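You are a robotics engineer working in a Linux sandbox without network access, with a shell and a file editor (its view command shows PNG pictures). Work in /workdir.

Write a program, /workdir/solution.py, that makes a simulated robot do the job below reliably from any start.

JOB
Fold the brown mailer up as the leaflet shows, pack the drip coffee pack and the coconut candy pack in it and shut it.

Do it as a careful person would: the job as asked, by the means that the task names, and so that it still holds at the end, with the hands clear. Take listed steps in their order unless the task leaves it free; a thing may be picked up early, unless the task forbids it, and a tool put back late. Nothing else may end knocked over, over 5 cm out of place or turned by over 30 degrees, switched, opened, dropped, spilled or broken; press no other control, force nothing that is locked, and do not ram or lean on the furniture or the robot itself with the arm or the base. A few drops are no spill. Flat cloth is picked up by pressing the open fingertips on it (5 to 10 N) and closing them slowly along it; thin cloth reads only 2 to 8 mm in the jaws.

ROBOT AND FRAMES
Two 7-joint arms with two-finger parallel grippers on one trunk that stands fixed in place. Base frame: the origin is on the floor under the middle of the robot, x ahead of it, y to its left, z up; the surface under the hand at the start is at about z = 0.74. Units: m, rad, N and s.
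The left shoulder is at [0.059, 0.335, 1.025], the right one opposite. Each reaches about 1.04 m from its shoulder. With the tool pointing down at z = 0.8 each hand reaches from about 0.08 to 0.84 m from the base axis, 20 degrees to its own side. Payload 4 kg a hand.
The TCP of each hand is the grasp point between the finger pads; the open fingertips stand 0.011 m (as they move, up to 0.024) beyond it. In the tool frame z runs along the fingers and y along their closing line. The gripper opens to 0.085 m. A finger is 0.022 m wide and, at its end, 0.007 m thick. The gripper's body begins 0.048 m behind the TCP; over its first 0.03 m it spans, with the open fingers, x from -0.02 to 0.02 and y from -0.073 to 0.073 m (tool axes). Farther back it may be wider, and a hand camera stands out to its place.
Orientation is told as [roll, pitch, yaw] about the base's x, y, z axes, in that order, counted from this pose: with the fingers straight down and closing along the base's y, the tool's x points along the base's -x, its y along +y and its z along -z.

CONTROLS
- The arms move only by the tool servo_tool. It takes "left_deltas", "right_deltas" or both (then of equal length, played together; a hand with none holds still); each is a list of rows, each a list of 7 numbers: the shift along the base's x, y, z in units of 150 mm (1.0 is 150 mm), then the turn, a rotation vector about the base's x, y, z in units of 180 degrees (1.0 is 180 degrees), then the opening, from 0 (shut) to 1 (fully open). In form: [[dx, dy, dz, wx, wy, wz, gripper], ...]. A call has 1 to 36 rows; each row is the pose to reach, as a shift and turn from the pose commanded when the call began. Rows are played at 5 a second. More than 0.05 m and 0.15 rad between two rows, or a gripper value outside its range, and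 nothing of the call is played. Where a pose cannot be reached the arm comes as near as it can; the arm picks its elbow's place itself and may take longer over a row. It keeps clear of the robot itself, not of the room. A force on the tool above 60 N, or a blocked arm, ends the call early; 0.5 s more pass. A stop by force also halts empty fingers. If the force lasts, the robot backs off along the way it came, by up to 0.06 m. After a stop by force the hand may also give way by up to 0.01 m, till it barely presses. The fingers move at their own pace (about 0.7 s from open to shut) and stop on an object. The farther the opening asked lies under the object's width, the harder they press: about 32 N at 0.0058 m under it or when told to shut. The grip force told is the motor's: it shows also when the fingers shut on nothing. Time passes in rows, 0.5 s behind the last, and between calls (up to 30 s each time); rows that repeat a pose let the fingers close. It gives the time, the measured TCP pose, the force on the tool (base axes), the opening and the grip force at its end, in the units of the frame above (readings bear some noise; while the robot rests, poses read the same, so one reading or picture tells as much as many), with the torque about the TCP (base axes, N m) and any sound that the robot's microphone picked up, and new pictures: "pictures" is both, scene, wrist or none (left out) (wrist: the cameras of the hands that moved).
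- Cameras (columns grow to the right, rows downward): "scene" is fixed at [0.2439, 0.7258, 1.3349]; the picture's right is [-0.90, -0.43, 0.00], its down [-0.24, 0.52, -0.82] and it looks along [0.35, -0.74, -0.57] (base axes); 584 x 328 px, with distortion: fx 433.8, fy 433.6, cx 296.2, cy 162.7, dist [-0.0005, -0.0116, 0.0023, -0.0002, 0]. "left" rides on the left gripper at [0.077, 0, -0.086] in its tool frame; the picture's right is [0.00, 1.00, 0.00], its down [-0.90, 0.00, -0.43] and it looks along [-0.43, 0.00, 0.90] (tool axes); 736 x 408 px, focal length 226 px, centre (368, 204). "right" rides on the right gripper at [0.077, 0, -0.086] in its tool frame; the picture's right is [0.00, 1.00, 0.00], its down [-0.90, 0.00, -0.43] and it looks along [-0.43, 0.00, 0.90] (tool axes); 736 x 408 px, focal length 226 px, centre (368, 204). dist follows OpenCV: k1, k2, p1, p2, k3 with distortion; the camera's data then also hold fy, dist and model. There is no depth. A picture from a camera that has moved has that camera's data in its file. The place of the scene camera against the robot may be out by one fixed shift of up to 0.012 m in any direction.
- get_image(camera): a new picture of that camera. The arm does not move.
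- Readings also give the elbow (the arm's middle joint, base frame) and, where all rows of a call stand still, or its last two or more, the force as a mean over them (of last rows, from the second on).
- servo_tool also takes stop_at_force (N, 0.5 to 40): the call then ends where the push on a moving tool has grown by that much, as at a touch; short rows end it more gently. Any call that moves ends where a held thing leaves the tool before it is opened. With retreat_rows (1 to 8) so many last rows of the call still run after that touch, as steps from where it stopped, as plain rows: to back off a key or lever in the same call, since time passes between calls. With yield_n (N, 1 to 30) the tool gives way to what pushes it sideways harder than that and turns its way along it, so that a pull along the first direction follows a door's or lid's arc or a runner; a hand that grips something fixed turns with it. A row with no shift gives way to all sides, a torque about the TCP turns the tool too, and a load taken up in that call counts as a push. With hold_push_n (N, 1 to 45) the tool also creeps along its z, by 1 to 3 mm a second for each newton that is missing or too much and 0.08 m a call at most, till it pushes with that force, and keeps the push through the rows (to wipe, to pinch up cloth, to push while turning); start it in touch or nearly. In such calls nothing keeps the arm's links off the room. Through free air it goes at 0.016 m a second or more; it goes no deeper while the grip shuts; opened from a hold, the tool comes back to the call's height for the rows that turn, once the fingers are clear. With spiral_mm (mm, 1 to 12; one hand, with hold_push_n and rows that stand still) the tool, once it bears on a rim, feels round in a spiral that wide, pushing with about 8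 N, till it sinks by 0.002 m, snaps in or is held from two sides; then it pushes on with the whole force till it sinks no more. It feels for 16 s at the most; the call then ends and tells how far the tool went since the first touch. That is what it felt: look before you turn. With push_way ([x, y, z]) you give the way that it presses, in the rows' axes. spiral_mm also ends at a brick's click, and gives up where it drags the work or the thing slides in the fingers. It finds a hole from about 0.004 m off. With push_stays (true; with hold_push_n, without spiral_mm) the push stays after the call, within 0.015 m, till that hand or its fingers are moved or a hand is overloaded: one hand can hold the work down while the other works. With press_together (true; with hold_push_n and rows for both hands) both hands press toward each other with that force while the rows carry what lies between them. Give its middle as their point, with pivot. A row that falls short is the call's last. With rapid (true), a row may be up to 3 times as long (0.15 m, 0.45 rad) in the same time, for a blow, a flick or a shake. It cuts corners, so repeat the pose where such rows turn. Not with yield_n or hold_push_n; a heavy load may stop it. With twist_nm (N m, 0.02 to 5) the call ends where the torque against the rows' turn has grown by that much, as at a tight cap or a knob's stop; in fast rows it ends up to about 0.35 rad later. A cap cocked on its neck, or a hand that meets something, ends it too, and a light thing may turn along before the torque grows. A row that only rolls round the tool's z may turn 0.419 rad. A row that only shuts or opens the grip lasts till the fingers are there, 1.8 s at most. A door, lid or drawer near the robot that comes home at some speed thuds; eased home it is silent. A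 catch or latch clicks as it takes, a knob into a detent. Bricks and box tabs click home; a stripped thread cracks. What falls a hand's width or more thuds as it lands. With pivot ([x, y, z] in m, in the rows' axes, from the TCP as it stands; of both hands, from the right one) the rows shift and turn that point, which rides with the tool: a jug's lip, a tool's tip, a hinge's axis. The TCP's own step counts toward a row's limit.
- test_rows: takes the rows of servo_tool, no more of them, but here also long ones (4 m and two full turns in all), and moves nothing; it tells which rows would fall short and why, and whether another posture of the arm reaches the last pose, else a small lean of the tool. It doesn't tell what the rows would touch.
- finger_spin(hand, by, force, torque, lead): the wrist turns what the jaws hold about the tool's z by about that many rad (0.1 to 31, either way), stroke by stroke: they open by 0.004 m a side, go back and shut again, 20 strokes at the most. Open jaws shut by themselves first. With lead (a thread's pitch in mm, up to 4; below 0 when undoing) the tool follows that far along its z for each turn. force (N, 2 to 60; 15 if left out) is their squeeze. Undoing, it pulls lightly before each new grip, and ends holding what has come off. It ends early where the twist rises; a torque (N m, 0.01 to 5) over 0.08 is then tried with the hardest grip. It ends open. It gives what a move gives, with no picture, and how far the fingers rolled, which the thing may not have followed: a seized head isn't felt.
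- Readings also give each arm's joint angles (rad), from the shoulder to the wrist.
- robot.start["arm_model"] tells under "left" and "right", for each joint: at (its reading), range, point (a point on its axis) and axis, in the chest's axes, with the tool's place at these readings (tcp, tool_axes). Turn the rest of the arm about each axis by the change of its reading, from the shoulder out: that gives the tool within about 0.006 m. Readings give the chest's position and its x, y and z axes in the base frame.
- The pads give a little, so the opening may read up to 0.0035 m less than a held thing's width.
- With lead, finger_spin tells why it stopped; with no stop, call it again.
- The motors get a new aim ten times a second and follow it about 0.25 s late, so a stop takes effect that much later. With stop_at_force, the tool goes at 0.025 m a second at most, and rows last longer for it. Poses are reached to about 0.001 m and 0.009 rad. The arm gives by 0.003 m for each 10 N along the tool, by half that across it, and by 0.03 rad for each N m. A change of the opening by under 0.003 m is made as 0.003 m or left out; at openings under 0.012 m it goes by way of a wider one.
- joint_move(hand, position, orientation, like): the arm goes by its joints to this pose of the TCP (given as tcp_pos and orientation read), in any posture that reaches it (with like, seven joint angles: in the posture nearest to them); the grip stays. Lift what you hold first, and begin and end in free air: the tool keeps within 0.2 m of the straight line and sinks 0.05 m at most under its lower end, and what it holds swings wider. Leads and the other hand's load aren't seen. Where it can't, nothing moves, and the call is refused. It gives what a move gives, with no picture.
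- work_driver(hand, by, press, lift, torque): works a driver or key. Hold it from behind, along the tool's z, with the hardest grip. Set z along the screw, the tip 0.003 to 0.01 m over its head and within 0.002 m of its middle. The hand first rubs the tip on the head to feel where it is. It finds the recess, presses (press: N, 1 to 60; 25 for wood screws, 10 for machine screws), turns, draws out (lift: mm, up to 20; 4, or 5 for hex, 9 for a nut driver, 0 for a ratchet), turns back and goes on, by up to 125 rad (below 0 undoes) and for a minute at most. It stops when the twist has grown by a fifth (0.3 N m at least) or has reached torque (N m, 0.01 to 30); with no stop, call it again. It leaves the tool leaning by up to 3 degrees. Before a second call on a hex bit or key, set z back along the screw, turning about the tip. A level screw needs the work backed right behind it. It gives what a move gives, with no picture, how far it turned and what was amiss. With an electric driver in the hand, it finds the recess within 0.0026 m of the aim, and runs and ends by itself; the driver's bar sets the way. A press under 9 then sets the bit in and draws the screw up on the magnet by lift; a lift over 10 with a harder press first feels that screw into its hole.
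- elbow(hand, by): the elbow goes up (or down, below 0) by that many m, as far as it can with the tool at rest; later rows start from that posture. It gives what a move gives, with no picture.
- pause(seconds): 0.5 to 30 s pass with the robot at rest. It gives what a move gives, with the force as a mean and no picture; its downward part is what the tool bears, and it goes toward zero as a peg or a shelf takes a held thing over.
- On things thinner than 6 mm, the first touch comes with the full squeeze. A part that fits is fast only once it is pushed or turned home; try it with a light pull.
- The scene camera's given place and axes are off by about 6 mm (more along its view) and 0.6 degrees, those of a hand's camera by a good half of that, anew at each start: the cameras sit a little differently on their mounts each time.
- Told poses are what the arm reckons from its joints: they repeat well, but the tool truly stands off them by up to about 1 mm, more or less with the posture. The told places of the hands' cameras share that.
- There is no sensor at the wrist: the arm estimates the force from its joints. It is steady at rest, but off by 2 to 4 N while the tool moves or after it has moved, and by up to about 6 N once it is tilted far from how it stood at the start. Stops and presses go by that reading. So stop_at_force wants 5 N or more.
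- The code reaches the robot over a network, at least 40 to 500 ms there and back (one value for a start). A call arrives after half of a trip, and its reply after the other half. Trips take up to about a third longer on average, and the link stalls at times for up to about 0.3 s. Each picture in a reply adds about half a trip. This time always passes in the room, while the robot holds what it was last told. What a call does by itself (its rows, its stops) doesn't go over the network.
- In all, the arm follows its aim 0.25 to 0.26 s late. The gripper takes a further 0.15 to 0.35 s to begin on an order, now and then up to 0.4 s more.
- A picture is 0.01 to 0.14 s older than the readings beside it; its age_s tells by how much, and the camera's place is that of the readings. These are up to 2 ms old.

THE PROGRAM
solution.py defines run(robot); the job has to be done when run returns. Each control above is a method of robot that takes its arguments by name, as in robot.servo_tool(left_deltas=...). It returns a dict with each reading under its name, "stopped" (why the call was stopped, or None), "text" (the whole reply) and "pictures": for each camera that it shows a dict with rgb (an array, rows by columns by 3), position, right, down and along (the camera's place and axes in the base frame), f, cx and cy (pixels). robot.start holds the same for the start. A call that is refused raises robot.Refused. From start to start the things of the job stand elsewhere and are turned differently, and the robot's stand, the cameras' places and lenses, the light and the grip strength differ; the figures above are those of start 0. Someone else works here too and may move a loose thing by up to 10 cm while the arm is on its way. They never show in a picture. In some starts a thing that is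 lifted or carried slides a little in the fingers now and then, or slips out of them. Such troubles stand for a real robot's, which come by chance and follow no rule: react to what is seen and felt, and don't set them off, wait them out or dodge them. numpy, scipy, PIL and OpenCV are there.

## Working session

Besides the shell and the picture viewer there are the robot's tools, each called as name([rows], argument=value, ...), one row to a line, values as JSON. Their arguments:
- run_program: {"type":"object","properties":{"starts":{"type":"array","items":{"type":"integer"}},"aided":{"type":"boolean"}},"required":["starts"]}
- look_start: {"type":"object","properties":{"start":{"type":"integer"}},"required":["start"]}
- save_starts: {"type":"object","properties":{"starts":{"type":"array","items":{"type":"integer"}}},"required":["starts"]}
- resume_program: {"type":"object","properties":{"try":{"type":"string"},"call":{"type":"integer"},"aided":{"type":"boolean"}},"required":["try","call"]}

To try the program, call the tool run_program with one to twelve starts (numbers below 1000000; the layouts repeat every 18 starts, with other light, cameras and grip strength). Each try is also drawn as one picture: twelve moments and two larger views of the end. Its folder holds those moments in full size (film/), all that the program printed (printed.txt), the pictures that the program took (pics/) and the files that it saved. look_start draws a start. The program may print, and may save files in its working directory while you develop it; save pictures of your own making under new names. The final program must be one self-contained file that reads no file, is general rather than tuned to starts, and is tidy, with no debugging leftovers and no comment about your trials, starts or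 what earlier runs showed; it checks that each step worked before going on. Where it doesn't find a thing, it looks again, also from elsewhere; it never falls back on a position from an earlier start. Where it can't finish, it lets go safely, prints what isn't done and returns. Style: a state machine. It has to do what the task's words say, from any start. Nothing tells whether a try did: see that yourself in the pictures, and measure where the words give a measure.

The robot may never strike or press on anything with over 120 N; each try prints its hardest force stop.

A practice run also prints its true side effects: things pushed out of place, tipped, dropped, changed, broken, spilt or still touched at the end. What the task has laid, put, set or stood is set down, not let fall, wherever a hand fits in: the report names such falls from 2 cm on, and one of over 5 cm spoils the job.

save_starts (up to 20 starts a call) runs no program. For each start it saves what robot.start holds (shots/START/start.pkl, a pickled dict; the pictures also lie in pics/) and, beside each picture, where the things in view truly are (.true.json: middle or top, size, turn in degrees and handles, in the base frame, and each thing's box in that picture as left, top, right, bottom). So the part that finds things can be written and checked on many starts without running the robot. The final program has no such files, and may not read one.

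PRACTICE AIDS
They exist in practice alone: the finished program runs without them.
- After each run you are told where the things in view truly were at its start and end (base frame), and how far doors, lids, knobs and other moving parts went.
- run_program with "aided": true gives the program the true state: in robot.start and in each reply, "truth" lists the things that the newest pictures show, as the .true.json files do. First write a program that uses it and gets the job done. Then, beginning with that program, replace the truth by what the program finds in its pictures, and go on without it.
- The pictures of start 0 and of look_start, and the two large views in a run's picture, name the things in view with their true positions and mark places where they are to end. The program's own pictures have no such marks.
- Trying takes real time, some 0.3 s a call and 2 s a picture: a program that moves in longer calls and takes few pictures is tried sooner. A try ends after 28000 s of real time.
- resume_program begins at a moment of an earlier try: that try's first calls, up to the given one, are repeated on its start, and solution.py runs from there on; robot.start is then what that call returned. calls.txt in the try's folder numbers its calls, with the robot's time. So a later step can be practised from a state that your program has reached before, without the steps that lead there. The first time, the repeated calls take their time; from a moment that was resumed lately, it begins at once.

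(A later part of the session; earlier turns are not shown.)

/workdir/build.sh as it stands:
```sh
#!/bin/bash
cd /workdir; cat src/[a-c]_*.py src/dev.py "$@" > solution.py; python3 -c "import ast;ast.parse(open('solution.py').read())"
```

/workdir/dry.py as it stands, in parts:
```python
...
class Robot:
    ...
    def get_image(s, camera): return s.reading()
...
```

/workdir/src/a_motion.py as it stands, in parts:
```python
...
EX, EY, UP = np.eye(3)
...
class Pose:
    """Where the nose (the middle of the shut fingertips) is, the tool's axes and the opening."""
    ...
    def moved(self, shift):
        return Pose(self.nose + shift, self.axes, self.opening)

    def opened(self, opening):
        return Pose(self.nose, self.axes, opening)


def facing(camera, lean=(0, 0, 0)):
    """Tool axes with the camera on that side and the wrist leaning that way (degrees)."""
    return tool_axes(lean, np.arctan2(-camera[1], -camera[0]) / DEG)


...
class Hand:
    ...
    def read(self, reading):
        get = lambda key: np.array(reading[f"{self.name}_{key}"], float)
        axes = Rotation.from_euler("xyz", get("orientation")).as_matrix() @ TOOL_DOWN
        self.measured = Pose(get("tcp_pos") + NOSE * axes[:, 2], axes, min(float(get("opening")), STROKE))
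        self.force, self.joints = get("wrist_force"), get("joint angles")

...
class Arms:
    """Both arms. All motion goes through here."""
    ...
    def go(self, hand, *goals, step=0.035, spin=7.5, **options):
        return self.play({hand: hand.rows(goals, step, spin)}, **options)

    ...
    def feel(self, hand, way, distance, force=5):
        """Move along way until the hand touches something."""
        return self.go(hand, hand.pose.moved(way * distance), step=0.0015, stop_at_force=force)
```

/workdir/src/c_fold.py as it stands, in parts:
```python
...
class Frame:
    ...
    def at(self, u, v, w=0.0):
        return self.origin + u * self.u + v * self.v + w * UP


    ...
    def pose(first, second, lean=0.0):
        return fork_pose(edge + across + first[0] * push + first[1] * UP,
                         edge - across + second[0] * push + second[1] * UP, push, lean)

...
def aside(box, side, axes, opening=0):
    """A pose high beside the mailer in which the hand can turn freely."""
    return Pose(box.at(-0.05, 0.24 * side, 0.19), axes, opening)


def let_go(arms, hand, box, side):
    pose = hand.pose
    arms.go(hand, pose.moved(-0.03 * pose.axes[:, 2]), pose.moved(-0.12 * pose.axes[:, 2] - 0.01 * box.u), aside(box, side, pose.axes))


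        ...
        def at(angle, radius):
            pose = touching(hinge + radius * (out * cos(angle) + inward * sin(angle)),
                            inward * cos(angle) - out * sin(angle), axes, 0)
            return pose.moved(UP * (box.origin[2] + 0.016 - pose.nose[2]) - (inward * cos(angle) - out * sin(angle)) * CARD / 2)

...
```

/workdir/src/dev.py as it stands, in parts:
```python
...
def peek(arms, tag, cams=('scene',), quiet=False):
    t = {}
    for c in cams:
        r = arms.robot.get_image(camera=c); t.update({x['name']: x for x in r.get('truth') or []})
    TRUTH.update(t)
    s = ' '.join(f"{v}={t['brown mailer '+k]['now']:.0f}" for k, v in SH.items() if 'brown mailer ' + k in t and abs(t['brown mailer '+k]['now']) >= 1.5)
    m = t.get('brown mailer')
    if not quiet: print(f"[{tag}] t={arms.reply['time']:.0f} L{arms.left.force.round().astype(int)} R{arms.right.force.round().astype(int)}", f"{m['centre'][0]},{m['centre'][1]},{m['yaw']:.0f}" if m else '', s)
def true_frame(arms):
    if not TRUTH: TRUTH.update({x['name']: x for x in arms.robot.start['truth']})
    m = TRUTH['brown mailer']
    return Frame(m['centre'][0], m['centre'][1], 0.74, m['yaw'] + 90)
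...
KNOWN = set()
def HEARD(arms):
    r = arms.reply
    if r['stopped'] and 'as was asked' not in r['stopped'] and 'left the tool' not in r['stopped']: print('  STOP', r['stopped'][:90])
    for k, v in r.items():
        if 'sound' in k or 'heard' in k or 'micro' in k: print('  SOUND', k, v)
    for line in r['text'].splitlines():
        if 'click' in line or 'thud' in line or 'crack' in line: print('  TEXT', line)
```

run_program(starts=[14], aided=true)

```text
start 14: the program ran to its end; ended at 379 s after 121 calls; force stops 0; side effects: none; picture: runs/024_start14/film.png
truly, at the start (base frame, m): brown mailer middle [0.57, 0.0, 0.741], turned -5.0 degrees; drip coffee pack middle [0.733, 0.417, 0.749], turned 97.0 degrees; brown mailer inside top [0.571, 0.004, 0.743], turned -5.0 degrees; coconut candy pack middle [0.597, -0.249, 0.749], turned -33.0 degrees; brown mailer tuck flap middle [0.595, 0.271, 0.741], turned to -0.0 degrees (shut 90.0, open 0.0); brown mailer left lid wing middle [0.477, 0.195, 0.741], turned to 0.0 degrees (shut 90.0, open 0.0); brown mailer lid middle [0.587, 0.183, 0.741], turned to -0.0 degrees (shut 90.0, open 0.0); brown mailer right lid wing middle [0.697, 0.174, 0.741], turned to 0.0 degrees (shut 90.0, open 0.0); brown mailer back wall middle [0.579, 0.093, 0.741], turned to -0.0 degrees (shut 90.0, open 0.0); brown mailer left back ear middle [0.457, 0.102, 0.741], turned to 0.0 degrees (shut 90.0, open 0.0); brown mailer left front ear middle [0.44, -0.08, 0.741], turned to -0.0 degrees (shut 90.0, open 0.0); brown mailer front wall middle [0.562, -0.093, 0.741], turned to 0.0 degrees (shut 90.0, open 0.0); brown mailer right back ear middle [0.701, 0.08, 0.741], turned to 0.0 degrees (shut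 90.0, open 0.0); brown mailer left outer wall middle [0.441, 0.012, 0.741], turned to -0.0 degrees (shut 90.0, open 0.0); brown mailer left wall top middle [0.406, 0.015, 0.741], turned to 0.0 degrees (shut 90.0, open 0.0); brown mailer left inner wall middle [0.372, 0.018, 0.741], turned to 0.0 degrees (shut 90.0, open 0.0)
truly, at the end (base frame, m): brown mailer middle [0.502, 0.039, 0.741], turned 90.0 degrees; drip coffee pack middle [0.733, 0.417, 0.749], turned 97.0 degrees; brown mailer inside top [0.498, 0.039, 0.743], turned 90.0 degrees; coconut candy pack middle [0.597, -0.249, 0.749], turned -33.0 degrees; brown mailer right wall top middle [0.502, 0.176, 0.794], turned to 50.2 degrees (shut 90.0, open 0.0); brown mailer right inner wall middle [0.502, 0.148, 0.812], turned to 49.5 degrees (shut 90.0, open 0.0); brown mailer left lid wing middle [0.415, -0.071, 0.862], turned to -0.0 degrees (shut 90.0, open 0.0); brown mailer right lid wing middle [0.415, 0.15, 0.862], turned to -0.0 degrees (shut 90.0, open 0.0); brown mailer left inner wall middle [0.501, -0.16, 0.742], turned to -0.0 degrees (shut 90.0, open 0.0); brown mailer left wall top middle [0.501, -0.126, 0.742], turned to -0.0 degrees (shut 90.0, open 0.0); brown mailer left front ear middle [0.538, -0.057, 0.774], turned to 88.9 degrees (shut 90.0, open 0.0); brown mailer right outer wall middle [0.502, 0.157, 0.766], turned to 51.4 degrees (shut 90.0, open 0.0); brown mailer right front ear middle [0.539, 0.135, 0.774], turned to 87.8 degrees (shut 90.0, open 0.0); brown mailer left outer wall middle [0.501, -0.091, 0.742], turned to 0.0 degrees (shut 90.0, open 0.0); brown mailer left back ear middle [0.464, -0.057, 0.774], turned to 86.7 degrees (shut 90.0, open 0.0); brown mailer right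 back ear middle [0.465, 0.135, 0.774], turned to 88.3 degrees (shut 90.0, open 0.0)
truly, parts that move: brown mailer tuck flap turns from 90 (shut) to 0 (open) degrees: -0 at the start, -0.9 to 3.1 on the way, -0.9 at the end; brown mailer left lid wing turns from 90 (shut) to 0 (open) degrees: 0 at the start, 0 to 0 on the way, -0 at the end; brown mailer lid turns from 90 (shut) to 0 (open) degrees: -0 at the start, -27.8 to 10.9 on the way, -12.5 at the end; brown mailer right lid wing turns from 90 (shut) to 0 (open) degrees: 0 at the start, 0 to 0 on the way, -0 at the end; brown mailer back wall turns from 90 (shut) to 0 (open) degrees: -0 at the start, -0 to 154 on the way, 84.4 at the end; brown mailer left back ear turns from 90 (shut) to 0 (open) degrees: 0 at the start, -55.7 to 149 on the way, 86.7 at the end; brown mailer left front ear turns from 90 (shut) to 0 (open) degrees: -0 at the start, -45 to 152 on the way, 88.9 at the end; brown mailer front wall turns from 90 (shut) to 0 (open) degrees: 0 at the start, 0 to 151 on the way, 84.5 at the end
[max] t=96 L[-2  6 11] R[-4 -2 24] 0.571,-0.003,-5 Lbe=-56 Rbe=-56 F=26 B=154 lid=-28
[rel] t=101 L[ 0 -2  1] R[-4 -2 25] 0.571,-0.003,-5 Lbe=-31 Rbe=-31 F=26 B=90 lid=-12
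[max] t=164 L[-4  5 24] R[-2 -7  5] 0.572,-0.002,-5 Lfe=-45 Lbe=-31 Rfe=-45 Rbe=-31 F=151 B=90 lid=-12
[rel] t=168 L[-4  5 24] R[0 2 1] 0.572,-0.002,-5 Lfe=-24 Lbe=-31 Rfe=-24 Rbe=-31 F=90 B=90 lid=-12
[end] t=177 L[ 0 -1  0] R[-1  2  0] 0.564,-0.002,-5 Lfe=-24 Rfe=-24 F=90 B=89 lid=-12
[let go] t=194 L[-1 -1  0] R[-4 -1  1] 0.501,0.039,90 Lfe=-24 Lbe=-31 Rfe=-24 Rbe=-31 F=90 B=84 lid=-12
[ears] t=252 L[-4  2 22] R[-2  2 -1] 0.502,0.039,90 Lfe=89 Lbe=87 Rfe=-24 Rbe=-31 F=86 B=82 lid=-12
[ears] t=309 L[-2 -1  2] R[-6 -2 22] 0.502,0.04,90 Lfe=89 Lbe=87 Rfe=88 Rbe=88 F=84 B=81 lid=-12
[180] t=349 L[0 2 4] R[-6 -2 21] 0.502,0.04,90 Ri=17 Rt=74 Ro=91 Lfe=89 Lbe=87 Rfe=98 Rbe=96 F=84 B=82 lid=-12
[210] t=353 L[0 0 4] R[-6 -2 21] 0.502,0.04,90 Ri=40 Rt=81 Ro=90 Lfe=89 Lbe=87 Rfe=90 Rbe=95 F=84 B=83 lid=-12
[240] t=356 L[-2  2  4] R[-6 -2 21] 0.502,0.04,90 Ri=63 Rt=86 Ro=90 Lfe=89 Lbe=87 Rfe=90 Rbe=93 F=84 B=84
[264] t=360 L[-1 -2  8] R[-6 -2 21] 0.502,0.04,90 Ri=78 Rt=87 Ro=89 Lfe=89 Lbe=87 Rfe=89 Rbe=89 F=84 B=84 lid=-12
[shut] t=363 L[-4 -2 15] R[-5 -2 21] 0.502,0.04,90 Ri=84 Rt=83 Ro=89 Lfe=89 Lbe=87 Rfe=89 Rbe=89 F=84 B=84 lid=-12
[down] t=367 L[-6 -1 22] R[-5 -1 22] 0.502,0.04,90 Ri=86 Rt=82 Ro=89 Lfe=89 Lbe=87 Rfe=89 Rbe=89 F=84 B=84 lid=-12
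[open] t=370 L[0 0 0] R[-6 -1 23] 0.502,0.04,90 Ri=85 Rt=80 Ro=89 Lfe=89 Lbe=87 Rfe=89 Rbe=89 F=84 B=84 lid=-12
[free] t=373 L[-1 -1 -2] R[-6 -1 22] 0.502,0.04,90 Ri=50 Ro=52 Lfe=89 Lbe=87 Rfe=88 Rbe=88 F=84 B=84 lid=-12
```

```bash
cd /workdir
awk '$2>340' runs/024_start14/calls.txt | grep servo | tr '\n' ';'
cat > t1.py <<'EOF'
def run(robot):
    arms = Arms(robot); peek(arms, 'start'); box = true_frame(arms)
    side = -1; hand = arms.left; cams = ('scene', 'right')
    out = side * box.v
    z0 = hand.pose.nose[2] - 0.74; print(z0, hand.pose.opening)
    pinch = lambda o, z: Pose(box.at(0, (0.0995 - max(o, 0.01) / 2) * side, z), facing(-box.u), o)
    for o, z in ((0.028, z0), (0.022, z0 + .001), (0.016, z0 + .003), (0.012, z0 + .004), (0, z0 + .004)):
        arms.go(hand, *[pinch(o, z)] * 5, step=0.003, loaded=True); peek(arms, f'o{o}', cams); print(hand.measured.nose[2] - .74, hand.measured.opening)
    for dz in (0.0, 0.004, 0.008):
        arms.go(hand, *[pinch(0, z0 - dz)] * 8, loaded=True); peek(arms, f'down{dz}', cams); print(hand.measured.nose[2] - .74, hand.measured.opening)
    free = pinch(0, z0).opened(0.03)
    arms.go(hand, *[free] * 4); peek(arms, 'open', cams)
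    arms.go(hand, free.moved(0.1 * UP), aside(box, side, free.axes, 0.03)); peek(arms, 'free', cams + (hand.name,))
EOF
./build.sh t1.py
```

```text
93 341.0 s servo_tool;94 345.6 s servo_tool;95 347.6 s servo_tool;96 349.2 s servo_tool;99 353.0 s servo_tool;102 356.1 s servo_tool;105 359.6 s servo_tool;108 363.0 s servo_tool;111 366.7 s servo_tool;114 369.6 s servo_tool;117 373.3 s servo_tool;121 378.7 s servo_tool;
```

resume_program(try="024_start14", call=102, aided=true)

```text
start 14: the program ran to its end; ended at 393 s after 32 calls; force stops 0; side effects: gift box is still touched; picture: runs/025_start14/film.png
truly, at the start (base frame, m): brown mailer middle [0.57, 0.0, 0.741], turned -5.0 degrees; drip coffee pack middle [0.733, 0.417, 0.749], turned 97.0 degrees; brown mailer inside top [0.571, 0.004, 0.743], turned -5.0 degrees; coconut candy pack middle [0.597, -0.249, 0.749], turned -33.0 degrees; brown mailer tuck flap middle [0.595, 0.271, 0.741], turned to -0.0 degrees (shut 90.0, open 0.0); brown mailer left lid wing middle [0.477, 0.195, 0.741], turned to 0.0 degrees (shut 90.0, open 0.0); brown mailer lid middle [0.587, 0.183, 0.741], turned to -0.0 degrees (shut 90.0, open 0.0); brown mailer right lid wing middle [0.697, 0.174, 0.741], turned to 0.0 degrees (shut 90.0, open 0.0); brown mailer back wall middle [0.579, 0.093, 0.741], turned to -0.0 degrees (shut 90.0, open 0.0); brown mailer left back ear middle [0.457, 0.102, 0.741], turned to 0.0 degrees (shut 90.0, open 0.0); brown mailer left front ear middle [0.44, -0.08, 0.741], turned to -0.0 degrees (shut 90.0, open 0.0); brown mailer front wall middle [0.562, -0.093, 0.741], turned to 0.0 degrees (shut 90.0, open 0.0); brown mailer right back ear middle [0.701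, 0.08, 0.741], turned to 0.0 degrees (shut 90.0, open 0.0); brown mailer left outer wall middle [0.441, 0.012, 0.741], turned to -0.0 degrees (shut 90.0, open 0.0); brown mailer left wall top middle [0.406, 0.015, 0.741], turned to 0.0 degrees (shut 90.0, open 0.0); brown mailer left inner wall middle [0.372, 0.018, 0.741], turned to 0.0 degrees (shut 90.0, open 0.0)
truly, at the end (base frame, m): brown mailer middle [0.503, 0.04, 0.741], turned 89.0 degrees; drip coffee pack middle [0.733, 0.417, 0.749], turned 97.0 degrees; brown mailer inside top [0.499, 0.04, 0.743], turned 89.0 degrees; coconut candy pack middle [0.597, -0.249, 0.749], turned -33.0 degrees; brown mailer front wall middle [0.568, 0.039, 0.773], turned to 84.5 degrees (shut 90.0, open 0.0); brown mailer left front ear middle [0.539, -0.056, 0.774], turned to 88.9 degrees (shut 90.0, open 0.0); brown mailer back wall middle [0.439, 0.041, 0.773], turned to 84.5 degrees (shut 90.0, open 0.0); brown mailer left back ear middle [0.465, -0.056, 0.774], turned to 86.7 degrees (shut 90.0, open 0.0); brown mailer left outer wall middle [0.502, -0.09, 0.742], turned to 0.0 degrees (shut 90.0, open 0.0); brown mailer right inner wall middle [0.504, 0.131, 0.776], turned to 106.7 degrees (shut 90.0, open 0.0); brown mailer right front ear middle [0.541, 0.135, 0.774], turned to 89.6 degrees (shut 90.0, open 0.0); brown mailer right outer wall middle [0.504, 0.138, 0.773], turned to 89.8 degrees (shut 90.0, open 0.0); brown mailer right wall top middle [0.504, 0.135, 0.806], turned to 72.4 degrees (shut 90.0, open 0.0); brown mailer right back ear middle [0.467, 0.135, 0.774], turned to 89.6 degrees (shut 90.0, open 0.0); brown mailer lid middle [0.417, 0.041, 0.861], turned to -12.5 degrees (shut 90.0, open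 0.0); brown mailer left wall top middle [0.502, -0.125, 0.742], turned to -0.0 degrees (shut 90.0, open 0.0)
truly, parts that move: brown mailer tuck flap turns from 90 (shut) to 0 (open) degrees: -0 at the start, -0.9 to 3.1 on the way, -0.9 at the end; brown mailer left lid wing turns from 90 (shut) to 0 (open) degrees: 0 at the start, 0 to 0 on the way, -0 at the end; brown mailer lid turns from 90 (shut) to 0 (open) degrees: -0 at the start, -27.8 to 10.9 on the way, -12.5 at the end; brown mailer right lid wing turns from 90 (shut) to 0 (open) degrees: 0 at the start, 0 to 0 on the way, -0 at the end; brown mailer back wall turns from 90 (shut) to 0 (open) degrees: -0 at the start, -0 to 154 on the way, 84.5 at the end; brown mailer left back ear turns from 90 (shut) to 0 (open) degrees: 0 at the start, -55.7 to 149 on the way, 86.7 at the end; brown mailer left front ear turns from 90 (shut) to 0 (open) degrees: -0 at the start, -45 to 152 on the way, 88.9 at the end; brown mailer front wall turns from 90 (shut) to 0 (open) degrees: 0 at the start, 0 to 151 on the way, 84.5 at the end
[start] t=356 L[-2  2  4] R[-6 -2 21] 0.502,0.04,90 Ri=63 Rt=86 Ro=90 Lfe=89 Lbe=87 Rfe=90 Rbe=93 F=84 B=84
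0.020922355730344733 0.0339
[o0.028] t=359 L[-4  2  2] R[-6 -2 21] 0.502,0.04,90 Ri=68 Rt=89 Ro=90 Lfe=89 Lbe=87 Rfe=90 Rbe=92 F=84 B=84 lid=-12
0.01880019199974403 0.0288
[o0.022] t=362 L[-2  2  0] R[-6 -2 21] 0.502,0.04,90 Ri=74 Rt=90 Ro=90 Lfe=89 Lbe=87 Rfe=90 Rbe=91 F=84 B=84 lid=-12
0.019200155999687052 0.0227
[o0.016] t=366 L[-3  0  0] R[-5 -1 21] 0.503,0.04,90 Ri=89 Rt=80 Ro=89 Lfe=89 Lbe=87 Rfe=89 Rbe=89 F=84 B=84 lid=-12
0.02010034799875904 0.0189
[o0.012] t=369 L[-1  2 -1] R[-5 -1 22] 0.503,0.04,89 Ri=103 Rt=71 Ro=90 Lfe=89 Lbe=87 Rfe=90 Rbe=90 F=84 B=84 lid=-12
0.02150040799794395 0.0144
[o0] t=372 L[-1  3 -1] R[-5 -1 22] 0.503,0.04,89 Ri=111 Rt=69 Ro=90 Lfe=89 Lbe=87 Rfe=90 Rbe=90 F=84 B=84 lid=-12
0.022000299999375028 0.0096
[down0.0] t=376 L[-4  4  5] R[-5 -1 22] 0.503,0.04,89 Ri=110 Rt=70 Ro=90 Lfe=89 Lbe=87 Rfe=90 Rbe=90 F=84 B=84 lid=-12
0.022000239999344084 0.0096
[down0.004] t=380 L[-6  5 12] R[-4 -1 22] 0.503,0.04,89 Ri=110 Rt=70 Ro=90 Lfe=89 Lbe=87 Rfe=90 Rbe=90 F=84 B=84 lid=-12
0.022000191999744012 0.0096
[down0.008] t=383 L[-8  6 19] R[-4 -1 22] 0.503,0.04,89 Ri=110 Rt=70 Ro=90 Lfe=89 Lbe=87 Rfe=90 Rbe=90 F=84 B=84 lid=-12
0.021900239999344095 0.0096
[open] t=386 L[0 0 1] R[-5 -1 22] 0.503,0.04,89 Ri=107 Rt=72 Ro=90 Lfe=89 Lbe=87 Rfe=90 Rbe=90 F=84 B=84 lid=-12
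[free] t=391 L[ 0 -2  0] R[-5 -1 22] 0.503,0.04,89 Ri=107 Rt=72 Ro=90 Lfe=89 Lbe=87 Rfe=90 Rbe=90 F=84 B=84 lid=-12
```

```bash
cd /workdir
python3 - <<'EOF'
s=open('src/dev.py').read()
s=s.replace("def HEARD(arms):\n    r = arms.reply","def HEARD(arms, r=None):\n    r = r or arms.reply")
s=s.replace("r = arms.robot.get_image(camera=c);","r = arms.robot.get_image(camera=c); HEARD(arms, r);")
s=s.replace("    if r['stopped'] and","    new = [k for k in r if k not in KNOWN]\n    if KNOWN and new: print('  NEW', [(k, str(r[k])[:80]) for k in new if k not in ('truth', 'pictures')])\n    KNOWN.update(r); KNOWN.update(arms.robot.start)\n    if r.get('stopped') and")
open('src/dev.py','w').write(s)
EOF
tail -6 runs/025_start14/calls.txt | tr '\n' ';'
cat > t1.py <<'EOF'
def run(robot):
    arms = Arms(robot); peek(arms, 'start'); box = true_frame(arms)
    side = -1; hand = arms.left; cams = ('scene', 'right')
    on = lambda z: Pose(box.at(0, 0.0945 * side, z), facing(-box.u), 0)
    arms.go(hand, on(0.15), on(0.075))
    print(arms.feel(hand, -UP, 0.015), hand.measured.nose); peek(arms, 'touch', cams)
    z = hand.pose.nose[2] - 0.74
    for dz in (0.002, 0.004, 0.007, 0.010):
        arms.go(hand, *[on(z - dz)] * 5, loaded=True); peek(arms, f'press{dz}', cams); print(hand.measured.nose[2] - .74)
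    arms.go(hand, on(0.1), on(0.15)); peek(arms, 'free', cams + ('left',))
    let_go(arms, arms.right, box, 1); peek(arms, 'free', cams + ('left',))
EOF
./build.sh t1.py
```

```text
129 386.6 s get_image;130 387.1 s get_image;131 390.6 s servo_tool;132 391.0 s get_image;133 391.6 s get_image;134 392.2 s get_image;
```

```bash
cd /workdir; ls; ls runs; cat build.sh; cat t1.py
```

```text
build.sh
dry.py
e1.py
e2.py
e3.py
kin.py
lib0.py
mont.py
ortho.py
pics
runs
shots
solution.py
src
start0
t1.py
v
002_start0
003_start0
004_start0
005_start0
006_start0
007_start0
008_start0
009_start0
010_start0
011_start0
012_start0
013_start14
014_start14
015_start14
016_start14
017_start14
018_start14
019_start14
020_start14
021_start14
022_start14
023_start14
024_start14
025_start14
#!/bin/bash
cd /workdir; cat src/[a-c]_*.py src/dev.py "$@" > solution.py; python3 -c "import ast;ast.parse(open('solution.py').read())"
def run(robot):
    arms = Arms(robot); peek(arms, 'start'); box = true_frame(arms)
    side = -1; hand = arms.left; cams = ('scene', 'right')
    on = lambda z: Pose(box.at(0, 0.0945 * side, z), facing(-box.u), 0)
    arms.go(hand, on(0.15), on(0.075))
    print(arms.feel(hand, -UP, 0.015), hand.measured.nose); peek(arms, 'touch', cams)
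    z = hand.pose.nose[2] - 0.74
    for dz in (0.002, 0.004, 0.007, 0.010):
        arms.go(hand, *[on(z - dz)] * 5, loaded=True); peek(arms, f'press{dz}', cams); print(hand.measured.nose[2] - .74)
    arms.go(hand, on(0.1), on(0.15)); peek(arms, 'free', cams + ('left',))
    let_go(arms, arms.right, box, 1); peek(arms, 'free', cams + ('left',))
```

```bash
cd /workdir; cat src/a_motion.py; cat src/dev.py
```

```text
import numpy as np
import cv2
from scipy.spatial.transform import Rotation

DEG = np.pi / 180
EX, EY, UP = np.eye(3)
TOOL_DOWN = np.diag([-1.0, 1.0, -1.0])
NOSE = 0.024          # shut fingertips beyond the TCP
STROKE = 0.085        # widest opening
PAD_WIDTH = 0.022
PAD_THICK = 0.007


class Trouble(Exception):
    """A step did not come off."""


def vec(*a):
    return np.array(a, float)


def unit(v):
    return v / np.linalg.norm(v)


def turn(axis, degrees):
    return Rotation.from_rotvec(np.asarray(axis, float) * degrees * DEG).as_matrix()


def wrap(degrees):
    return (degrees + 180) % 360 - 180


def sin(degrees):
    return np.sin(degrees * DEG)


def cos(degrees):
    return np.cos(degrees * DEG)


def tool_axes(lean, yaw):
    """Tool axes for a wrist that leans toward lean[:2] (degrees) and a roll of yaw."""
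    return turn([-lean[1], lean[0], 0], 1) @ turn(UP, yaw) @ TOOL_DOWN


def lean_and_yaw(axes):
    back = -axes[:, 2]
    flat = np.hypot(back[0], back[1])
    lean = back[:2] * np.arctan2(flat, back[2]) / DEG / max(flat, 1e-9)
    rest = turn([-lean[1], lean[0], 0], -1) @ axes @ TOOL_DOWN
    return lean, np.arctan2(rest[1, 0], rest[0, 0]) / DEG


def tip_reach(opening):
    """How far the fingertips stand beyond the TCP at this opening."""
    return np.sqrt(0.0575 ** 2 - (opening / 2 - 0.0056) ** 2) - 0.033


def tip_corners(opening, fingers=(-1, 1)):
    """Corners of the fingertips in the tool frame, from the nose."""
    outline = ((0, 0), (PAD_THICK, 0), (0.013, -0.006))
    return np.array([[x * PAD_WIDTH / 2, finger * (opening / 2 + y), tip_reach(opening) - NOSE + z]
                     for x in (-1, 1) for finger in fingers for y, z in outline])


class Pose:
    """Where the nose (the middle of the shut fingertips) is, the tool's axes and the opening."""

    def __init__(self, nose, axes, opening):
        self.nose, self.axes, self.opening = np.array(nose, float), axes, opening

    @property
    def tcp(self):
        return self.nose - NOSE * self.axes[:, 2]

    def moved(self, shift):
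        return Pose(self.nose + shift, self.axes, self.opening)

    def opened(self, opening):
        return Pose(self.nose, self.axes, opening)


def facing(camera, lean=(0, 0, 0)):
    """Tool axes with the camera on that side and the wrist leaning that way (degrees)."""
    return tool_axes(lean, np.arctan2(-camera[1], -camera[0]) / DEG)


def touching(point, way, axes, opening, fingers=(-1, 1)):
    """Pose in which the fingertips, coming along way, just touch point."""
    corners = tip_corners(opening, fingers) @ axes.T
    reach = corners @ way
    share = np.exp((reach - reach.max()) / 0.0015)
    contact = share @ corners / share.sum()
    return Pose(point - contact - way * (reach.max() - contact @ way), axes, opening)


class Hand:
    """One arm: its commanded pose, and the cutting of ways into rows."""

    def __init__(self, name, reading):
        self.name = name
        self.side = 1 if name == "left" else -1
        self.carries = False
        self.read(reading)
        self.pose = self.measured
        rough = self.side * (2.6 - self.joints[6]) / DEG
        self.yaw = rough + wrap(lean_and_yaw(self.pose.axes)[1] - rough)

    def read(self, reading):
        get = lambda key: np.array(reading[f"{self.name}_{key}"], float)
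        axes = Rotation.from_euler("xyz", get("orientation")).as_matrix() @ TOOL_DOWN
        self.measured = Pose(get("tcp_pos") + NOSE * axes[:, 2], axes, min(float(get("opening")), STROKE))
        self.force, self.joints = get("wrist_force"), get("joint angles")

    def yaw_of(self, axes):
        """The roll, counted so that the last joint never has to pass its end."""
        return self.side * ((self.side * lean_and_yaw(axes)[1] + 40) % 360 - 40)

    def adopt(self, share=1.0):
        """Take the measured pose for the commanded one."""
        old, new = self.pose, self.measured
        twist = Rotation.from_matrix(new.axes @ old.axes.T).as_rotvec()
        self.pose = Pose(old.nose + share * (new.nose - old.nose), turn(twist, share / DEG) @ old.axes, old.opening)
        self.yaw += wrap(lean_and_yaw(self.pose.axes)[1] - self.yaw)

    def rows(self, goals, step=0.035, spin=7.5):
        """Poses, one a row, that lead through the goals."""
        rows, pose, yaw = [], self.pose, self.yaw
        for goal in goals:
            lean0, lean1 = lean_and_yaw(pose.axes)[0], lean_and_yaw(goal.axes)[0]
            same = np.allclose(goal.axes, pose.axes, atol=0.02)
            yaw1 = yaw + wrap(lean_and_yaw(goal.axes)[1] - yaw) if same else self.yaw_of(goal.axes)
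            swing = np.hypot(np.linalg.norm(lean1 - lean0), yaw1 - yaw)
            count = int(np.ceil(max(np.linalg.norm(goal.nose - pose.nose) / step, swing / spin, 1) - 1e-6))
            for t in np.arange(1, count + 1) / count:
                axes = tool_axes(lean0 + t * (lean1 - lean0), yaw + t * (yaw1 - yaw))
                rows.append(Pose(pose.nose + t * (goal.nose - pose.nose), axes, goal.opening))
            pose, yaw = goal, yaw1
        return rows

    def deltas(self, rows):
        start = self.pose
        return [[*map(float, (row.tcp - start.tcp) / 0.15),
                 *map(float, Rotation.from_matrix(row.axes @ start.axes.T).as_rotvec() / np.pi),
                 float(np.clip(row.opening / STROKE, 0, 1))] for row in rows]

    def gaps(self, rows):
        """How far the hand truly is from each row."""
        here = self.measured
        return np.array([np.linalg.norm(row.nose - here.nose) + 0.1 * np.linalg.norm(row.axes - here.axes)
                         for row in rows])

    def advance(self, rows):
        for row in rows:
            self.yaw += wrap(lean_and_yaw(row.axes)[1] - self.yaw)
        self.pose = rows[-1]


class Arms:
    """Both arms. All motion goes through here."""

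    def __init__(self, robot):
        self.robot = robot
        self.reply = robot.start
        self.left, self.right = Hand("left", robot.start), Hand("right", robot.start)

    def on(self, side):
        return self.left if side > 0 else self.right

    def other(self, hand):
        return self.on(-hand.side)

    def play(self, plan, loaded=False, **options):
        """Play rows for one or both hands. True if a touch that was asked for ended them."""
        length = max(map(len, plan.values()))
        plan = {hand: rows + rows[-1:] * (length - len(rows)) for hand, rows in plan.items()}
        first = 0
        while first < length:
            count = int(np.ceil((length - first) / np.ceil((length - first) / 36)))
            part = {hand: rows[first:first + count] for hand, rows in plan.items()}
            deltas = {f"{hand.name}_deltas": hand.deltas(rows) for hand, rows in part.items()}
            self.reply = self.robot.servo_tool(**deltas, **options)
            short = [f"{key}: {text}" for key, text in self.reply.items() if "out of reach" in key]
            stopped = self.reply["stopped"]
            HEARD(self)
            for hand in (self.left, self.right):
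                hand.read(self.reply)
            if short or stopped:
                count = 1 + np.argmin(sum(hand.gaps(rows) for hand, rows in part.items()))
            for hand, rows in part.items():
                hand.advance(rows[:count])
                if short or stopped or "hold_push_n" in options:
                    hand.adopt()
                elif not loaded:
                    hand.adopt(1.0 if np.linalg.norm(hand.measured.nose - hand.pose.nose) > 0.0015 else 0.4)
            first += count
            if stopped and "as was asked" in stopped:
                return True
            # Card that both fingers merely touched counts as held, so parting from it is no loss.
            if stopped and "left the tool" in stopped and not any(hand.carries for hand in plan):
                continue
            if short or stopped:
                raise Trouble(stopped or short[0])
        return False

    def go(self, hand, *goals, step=0.035, spin=7.5, **options):
        return self.play({hand: hand.rows(goals, step, spin)}, **options)

    def go_both(self, ways, step=0.035, **options):
        return self.play({hand: hand.rows(goals, step) for hand, goals in ways.items()}, **options)

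    def stay(self, seconds):
        self.reply = self.robot.pause(seconds=seconds)
        for hand in (self.left, self.right):
            hand.read(self.reply)

    def feel(self, hand, way, distance, force=5):
        """Move along way until the hand touches something."""
        return self.go(hand, hand.pose.moved(way * distance), step=0.0015, stop_at_force=force)


SH = {'left inner wall':'Li','left wall top':'Lt','left outer wall':'Lo','right inner wall':'Ri','right wall top':'Rt','right outer wall':'Ro','left front ear':'Lfe','left back ear':'Lbe','right front ear':'Rfe','right back ear':'Rbe','front wall':'F','back wall':'B','lid':'lid','left lid wing':'Lw','right lid wing':'Rw','tuck flap':'T'}
TRUTH = {}
np.set_printoptions(precision=4, suppress=True)
def DBG(arms, tag, *a):
    print(f"  [{tag}]", *a, 'L', arms.left.force, 'R', arms.right.force)
def peek(arms, tag, cams=('scene',), quiet=False):
    t = {}
    for c in cams:
        r = arms.robot.get_image(camera=c); HEARD(arms, r); t.update({x['name']: x for x in r.get('truth') or []})
    TRUTH.update(t)
    s = ' '.join(f"{v}={t['brown mailer '+k]['now']:.0f}" for k, v in SH.items() if 'brown mailer ' + k in t and abs(t['brown mailer '+k]['now']) >= 1.5)
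    m = t.get('brown mailer')
    if not quiet: print(f"[{tag}] t={arms.reply['time']:.0f} L{arms.left.force.round().astype(int)} R{arms.right.force.round().astype(int)}", f"{m['centre'][0]},{m['centre'][1]},{m['yaw']:.0f}" if m else '', s)
def true_frame(arms):
    if not TRUTH: TRUTH.update({x['name']: x for x in arms.robot.start['truth']})
    m = TRUTH['brown mailer']
    return Frame(m['centre'][0], m['centre'][1], 0.74, m['yaw'] + 90)
DRY = False
KNOWN = set()
def HEARD(arms, r=None):
    r = r or arms.reply
    new = [k for k in r if k not in KNOWN]
    if KNOWN and new: print('  NEW', [(k, str(r[k])[:80]) for k in new if k not in ('truth', 'pictures')])
    KNOWN.update(r); KNOWN.update(arms.robot.start)
    if r.get('stopped') and 'as was asked' not in r['stopped'] and 'left the tool' not in r['stopped']: print('  STOP', r['stopped'][:90])
    for k, v in r.items():
        if 'sound' in k or 'heard' in k or 'micro' in k: print('  SOUND', k, v)
    for line in r['text'].splitlines():
        if 'click' in line or 'thud' in line or 'crack' in line: print('  TEXT', line)
```

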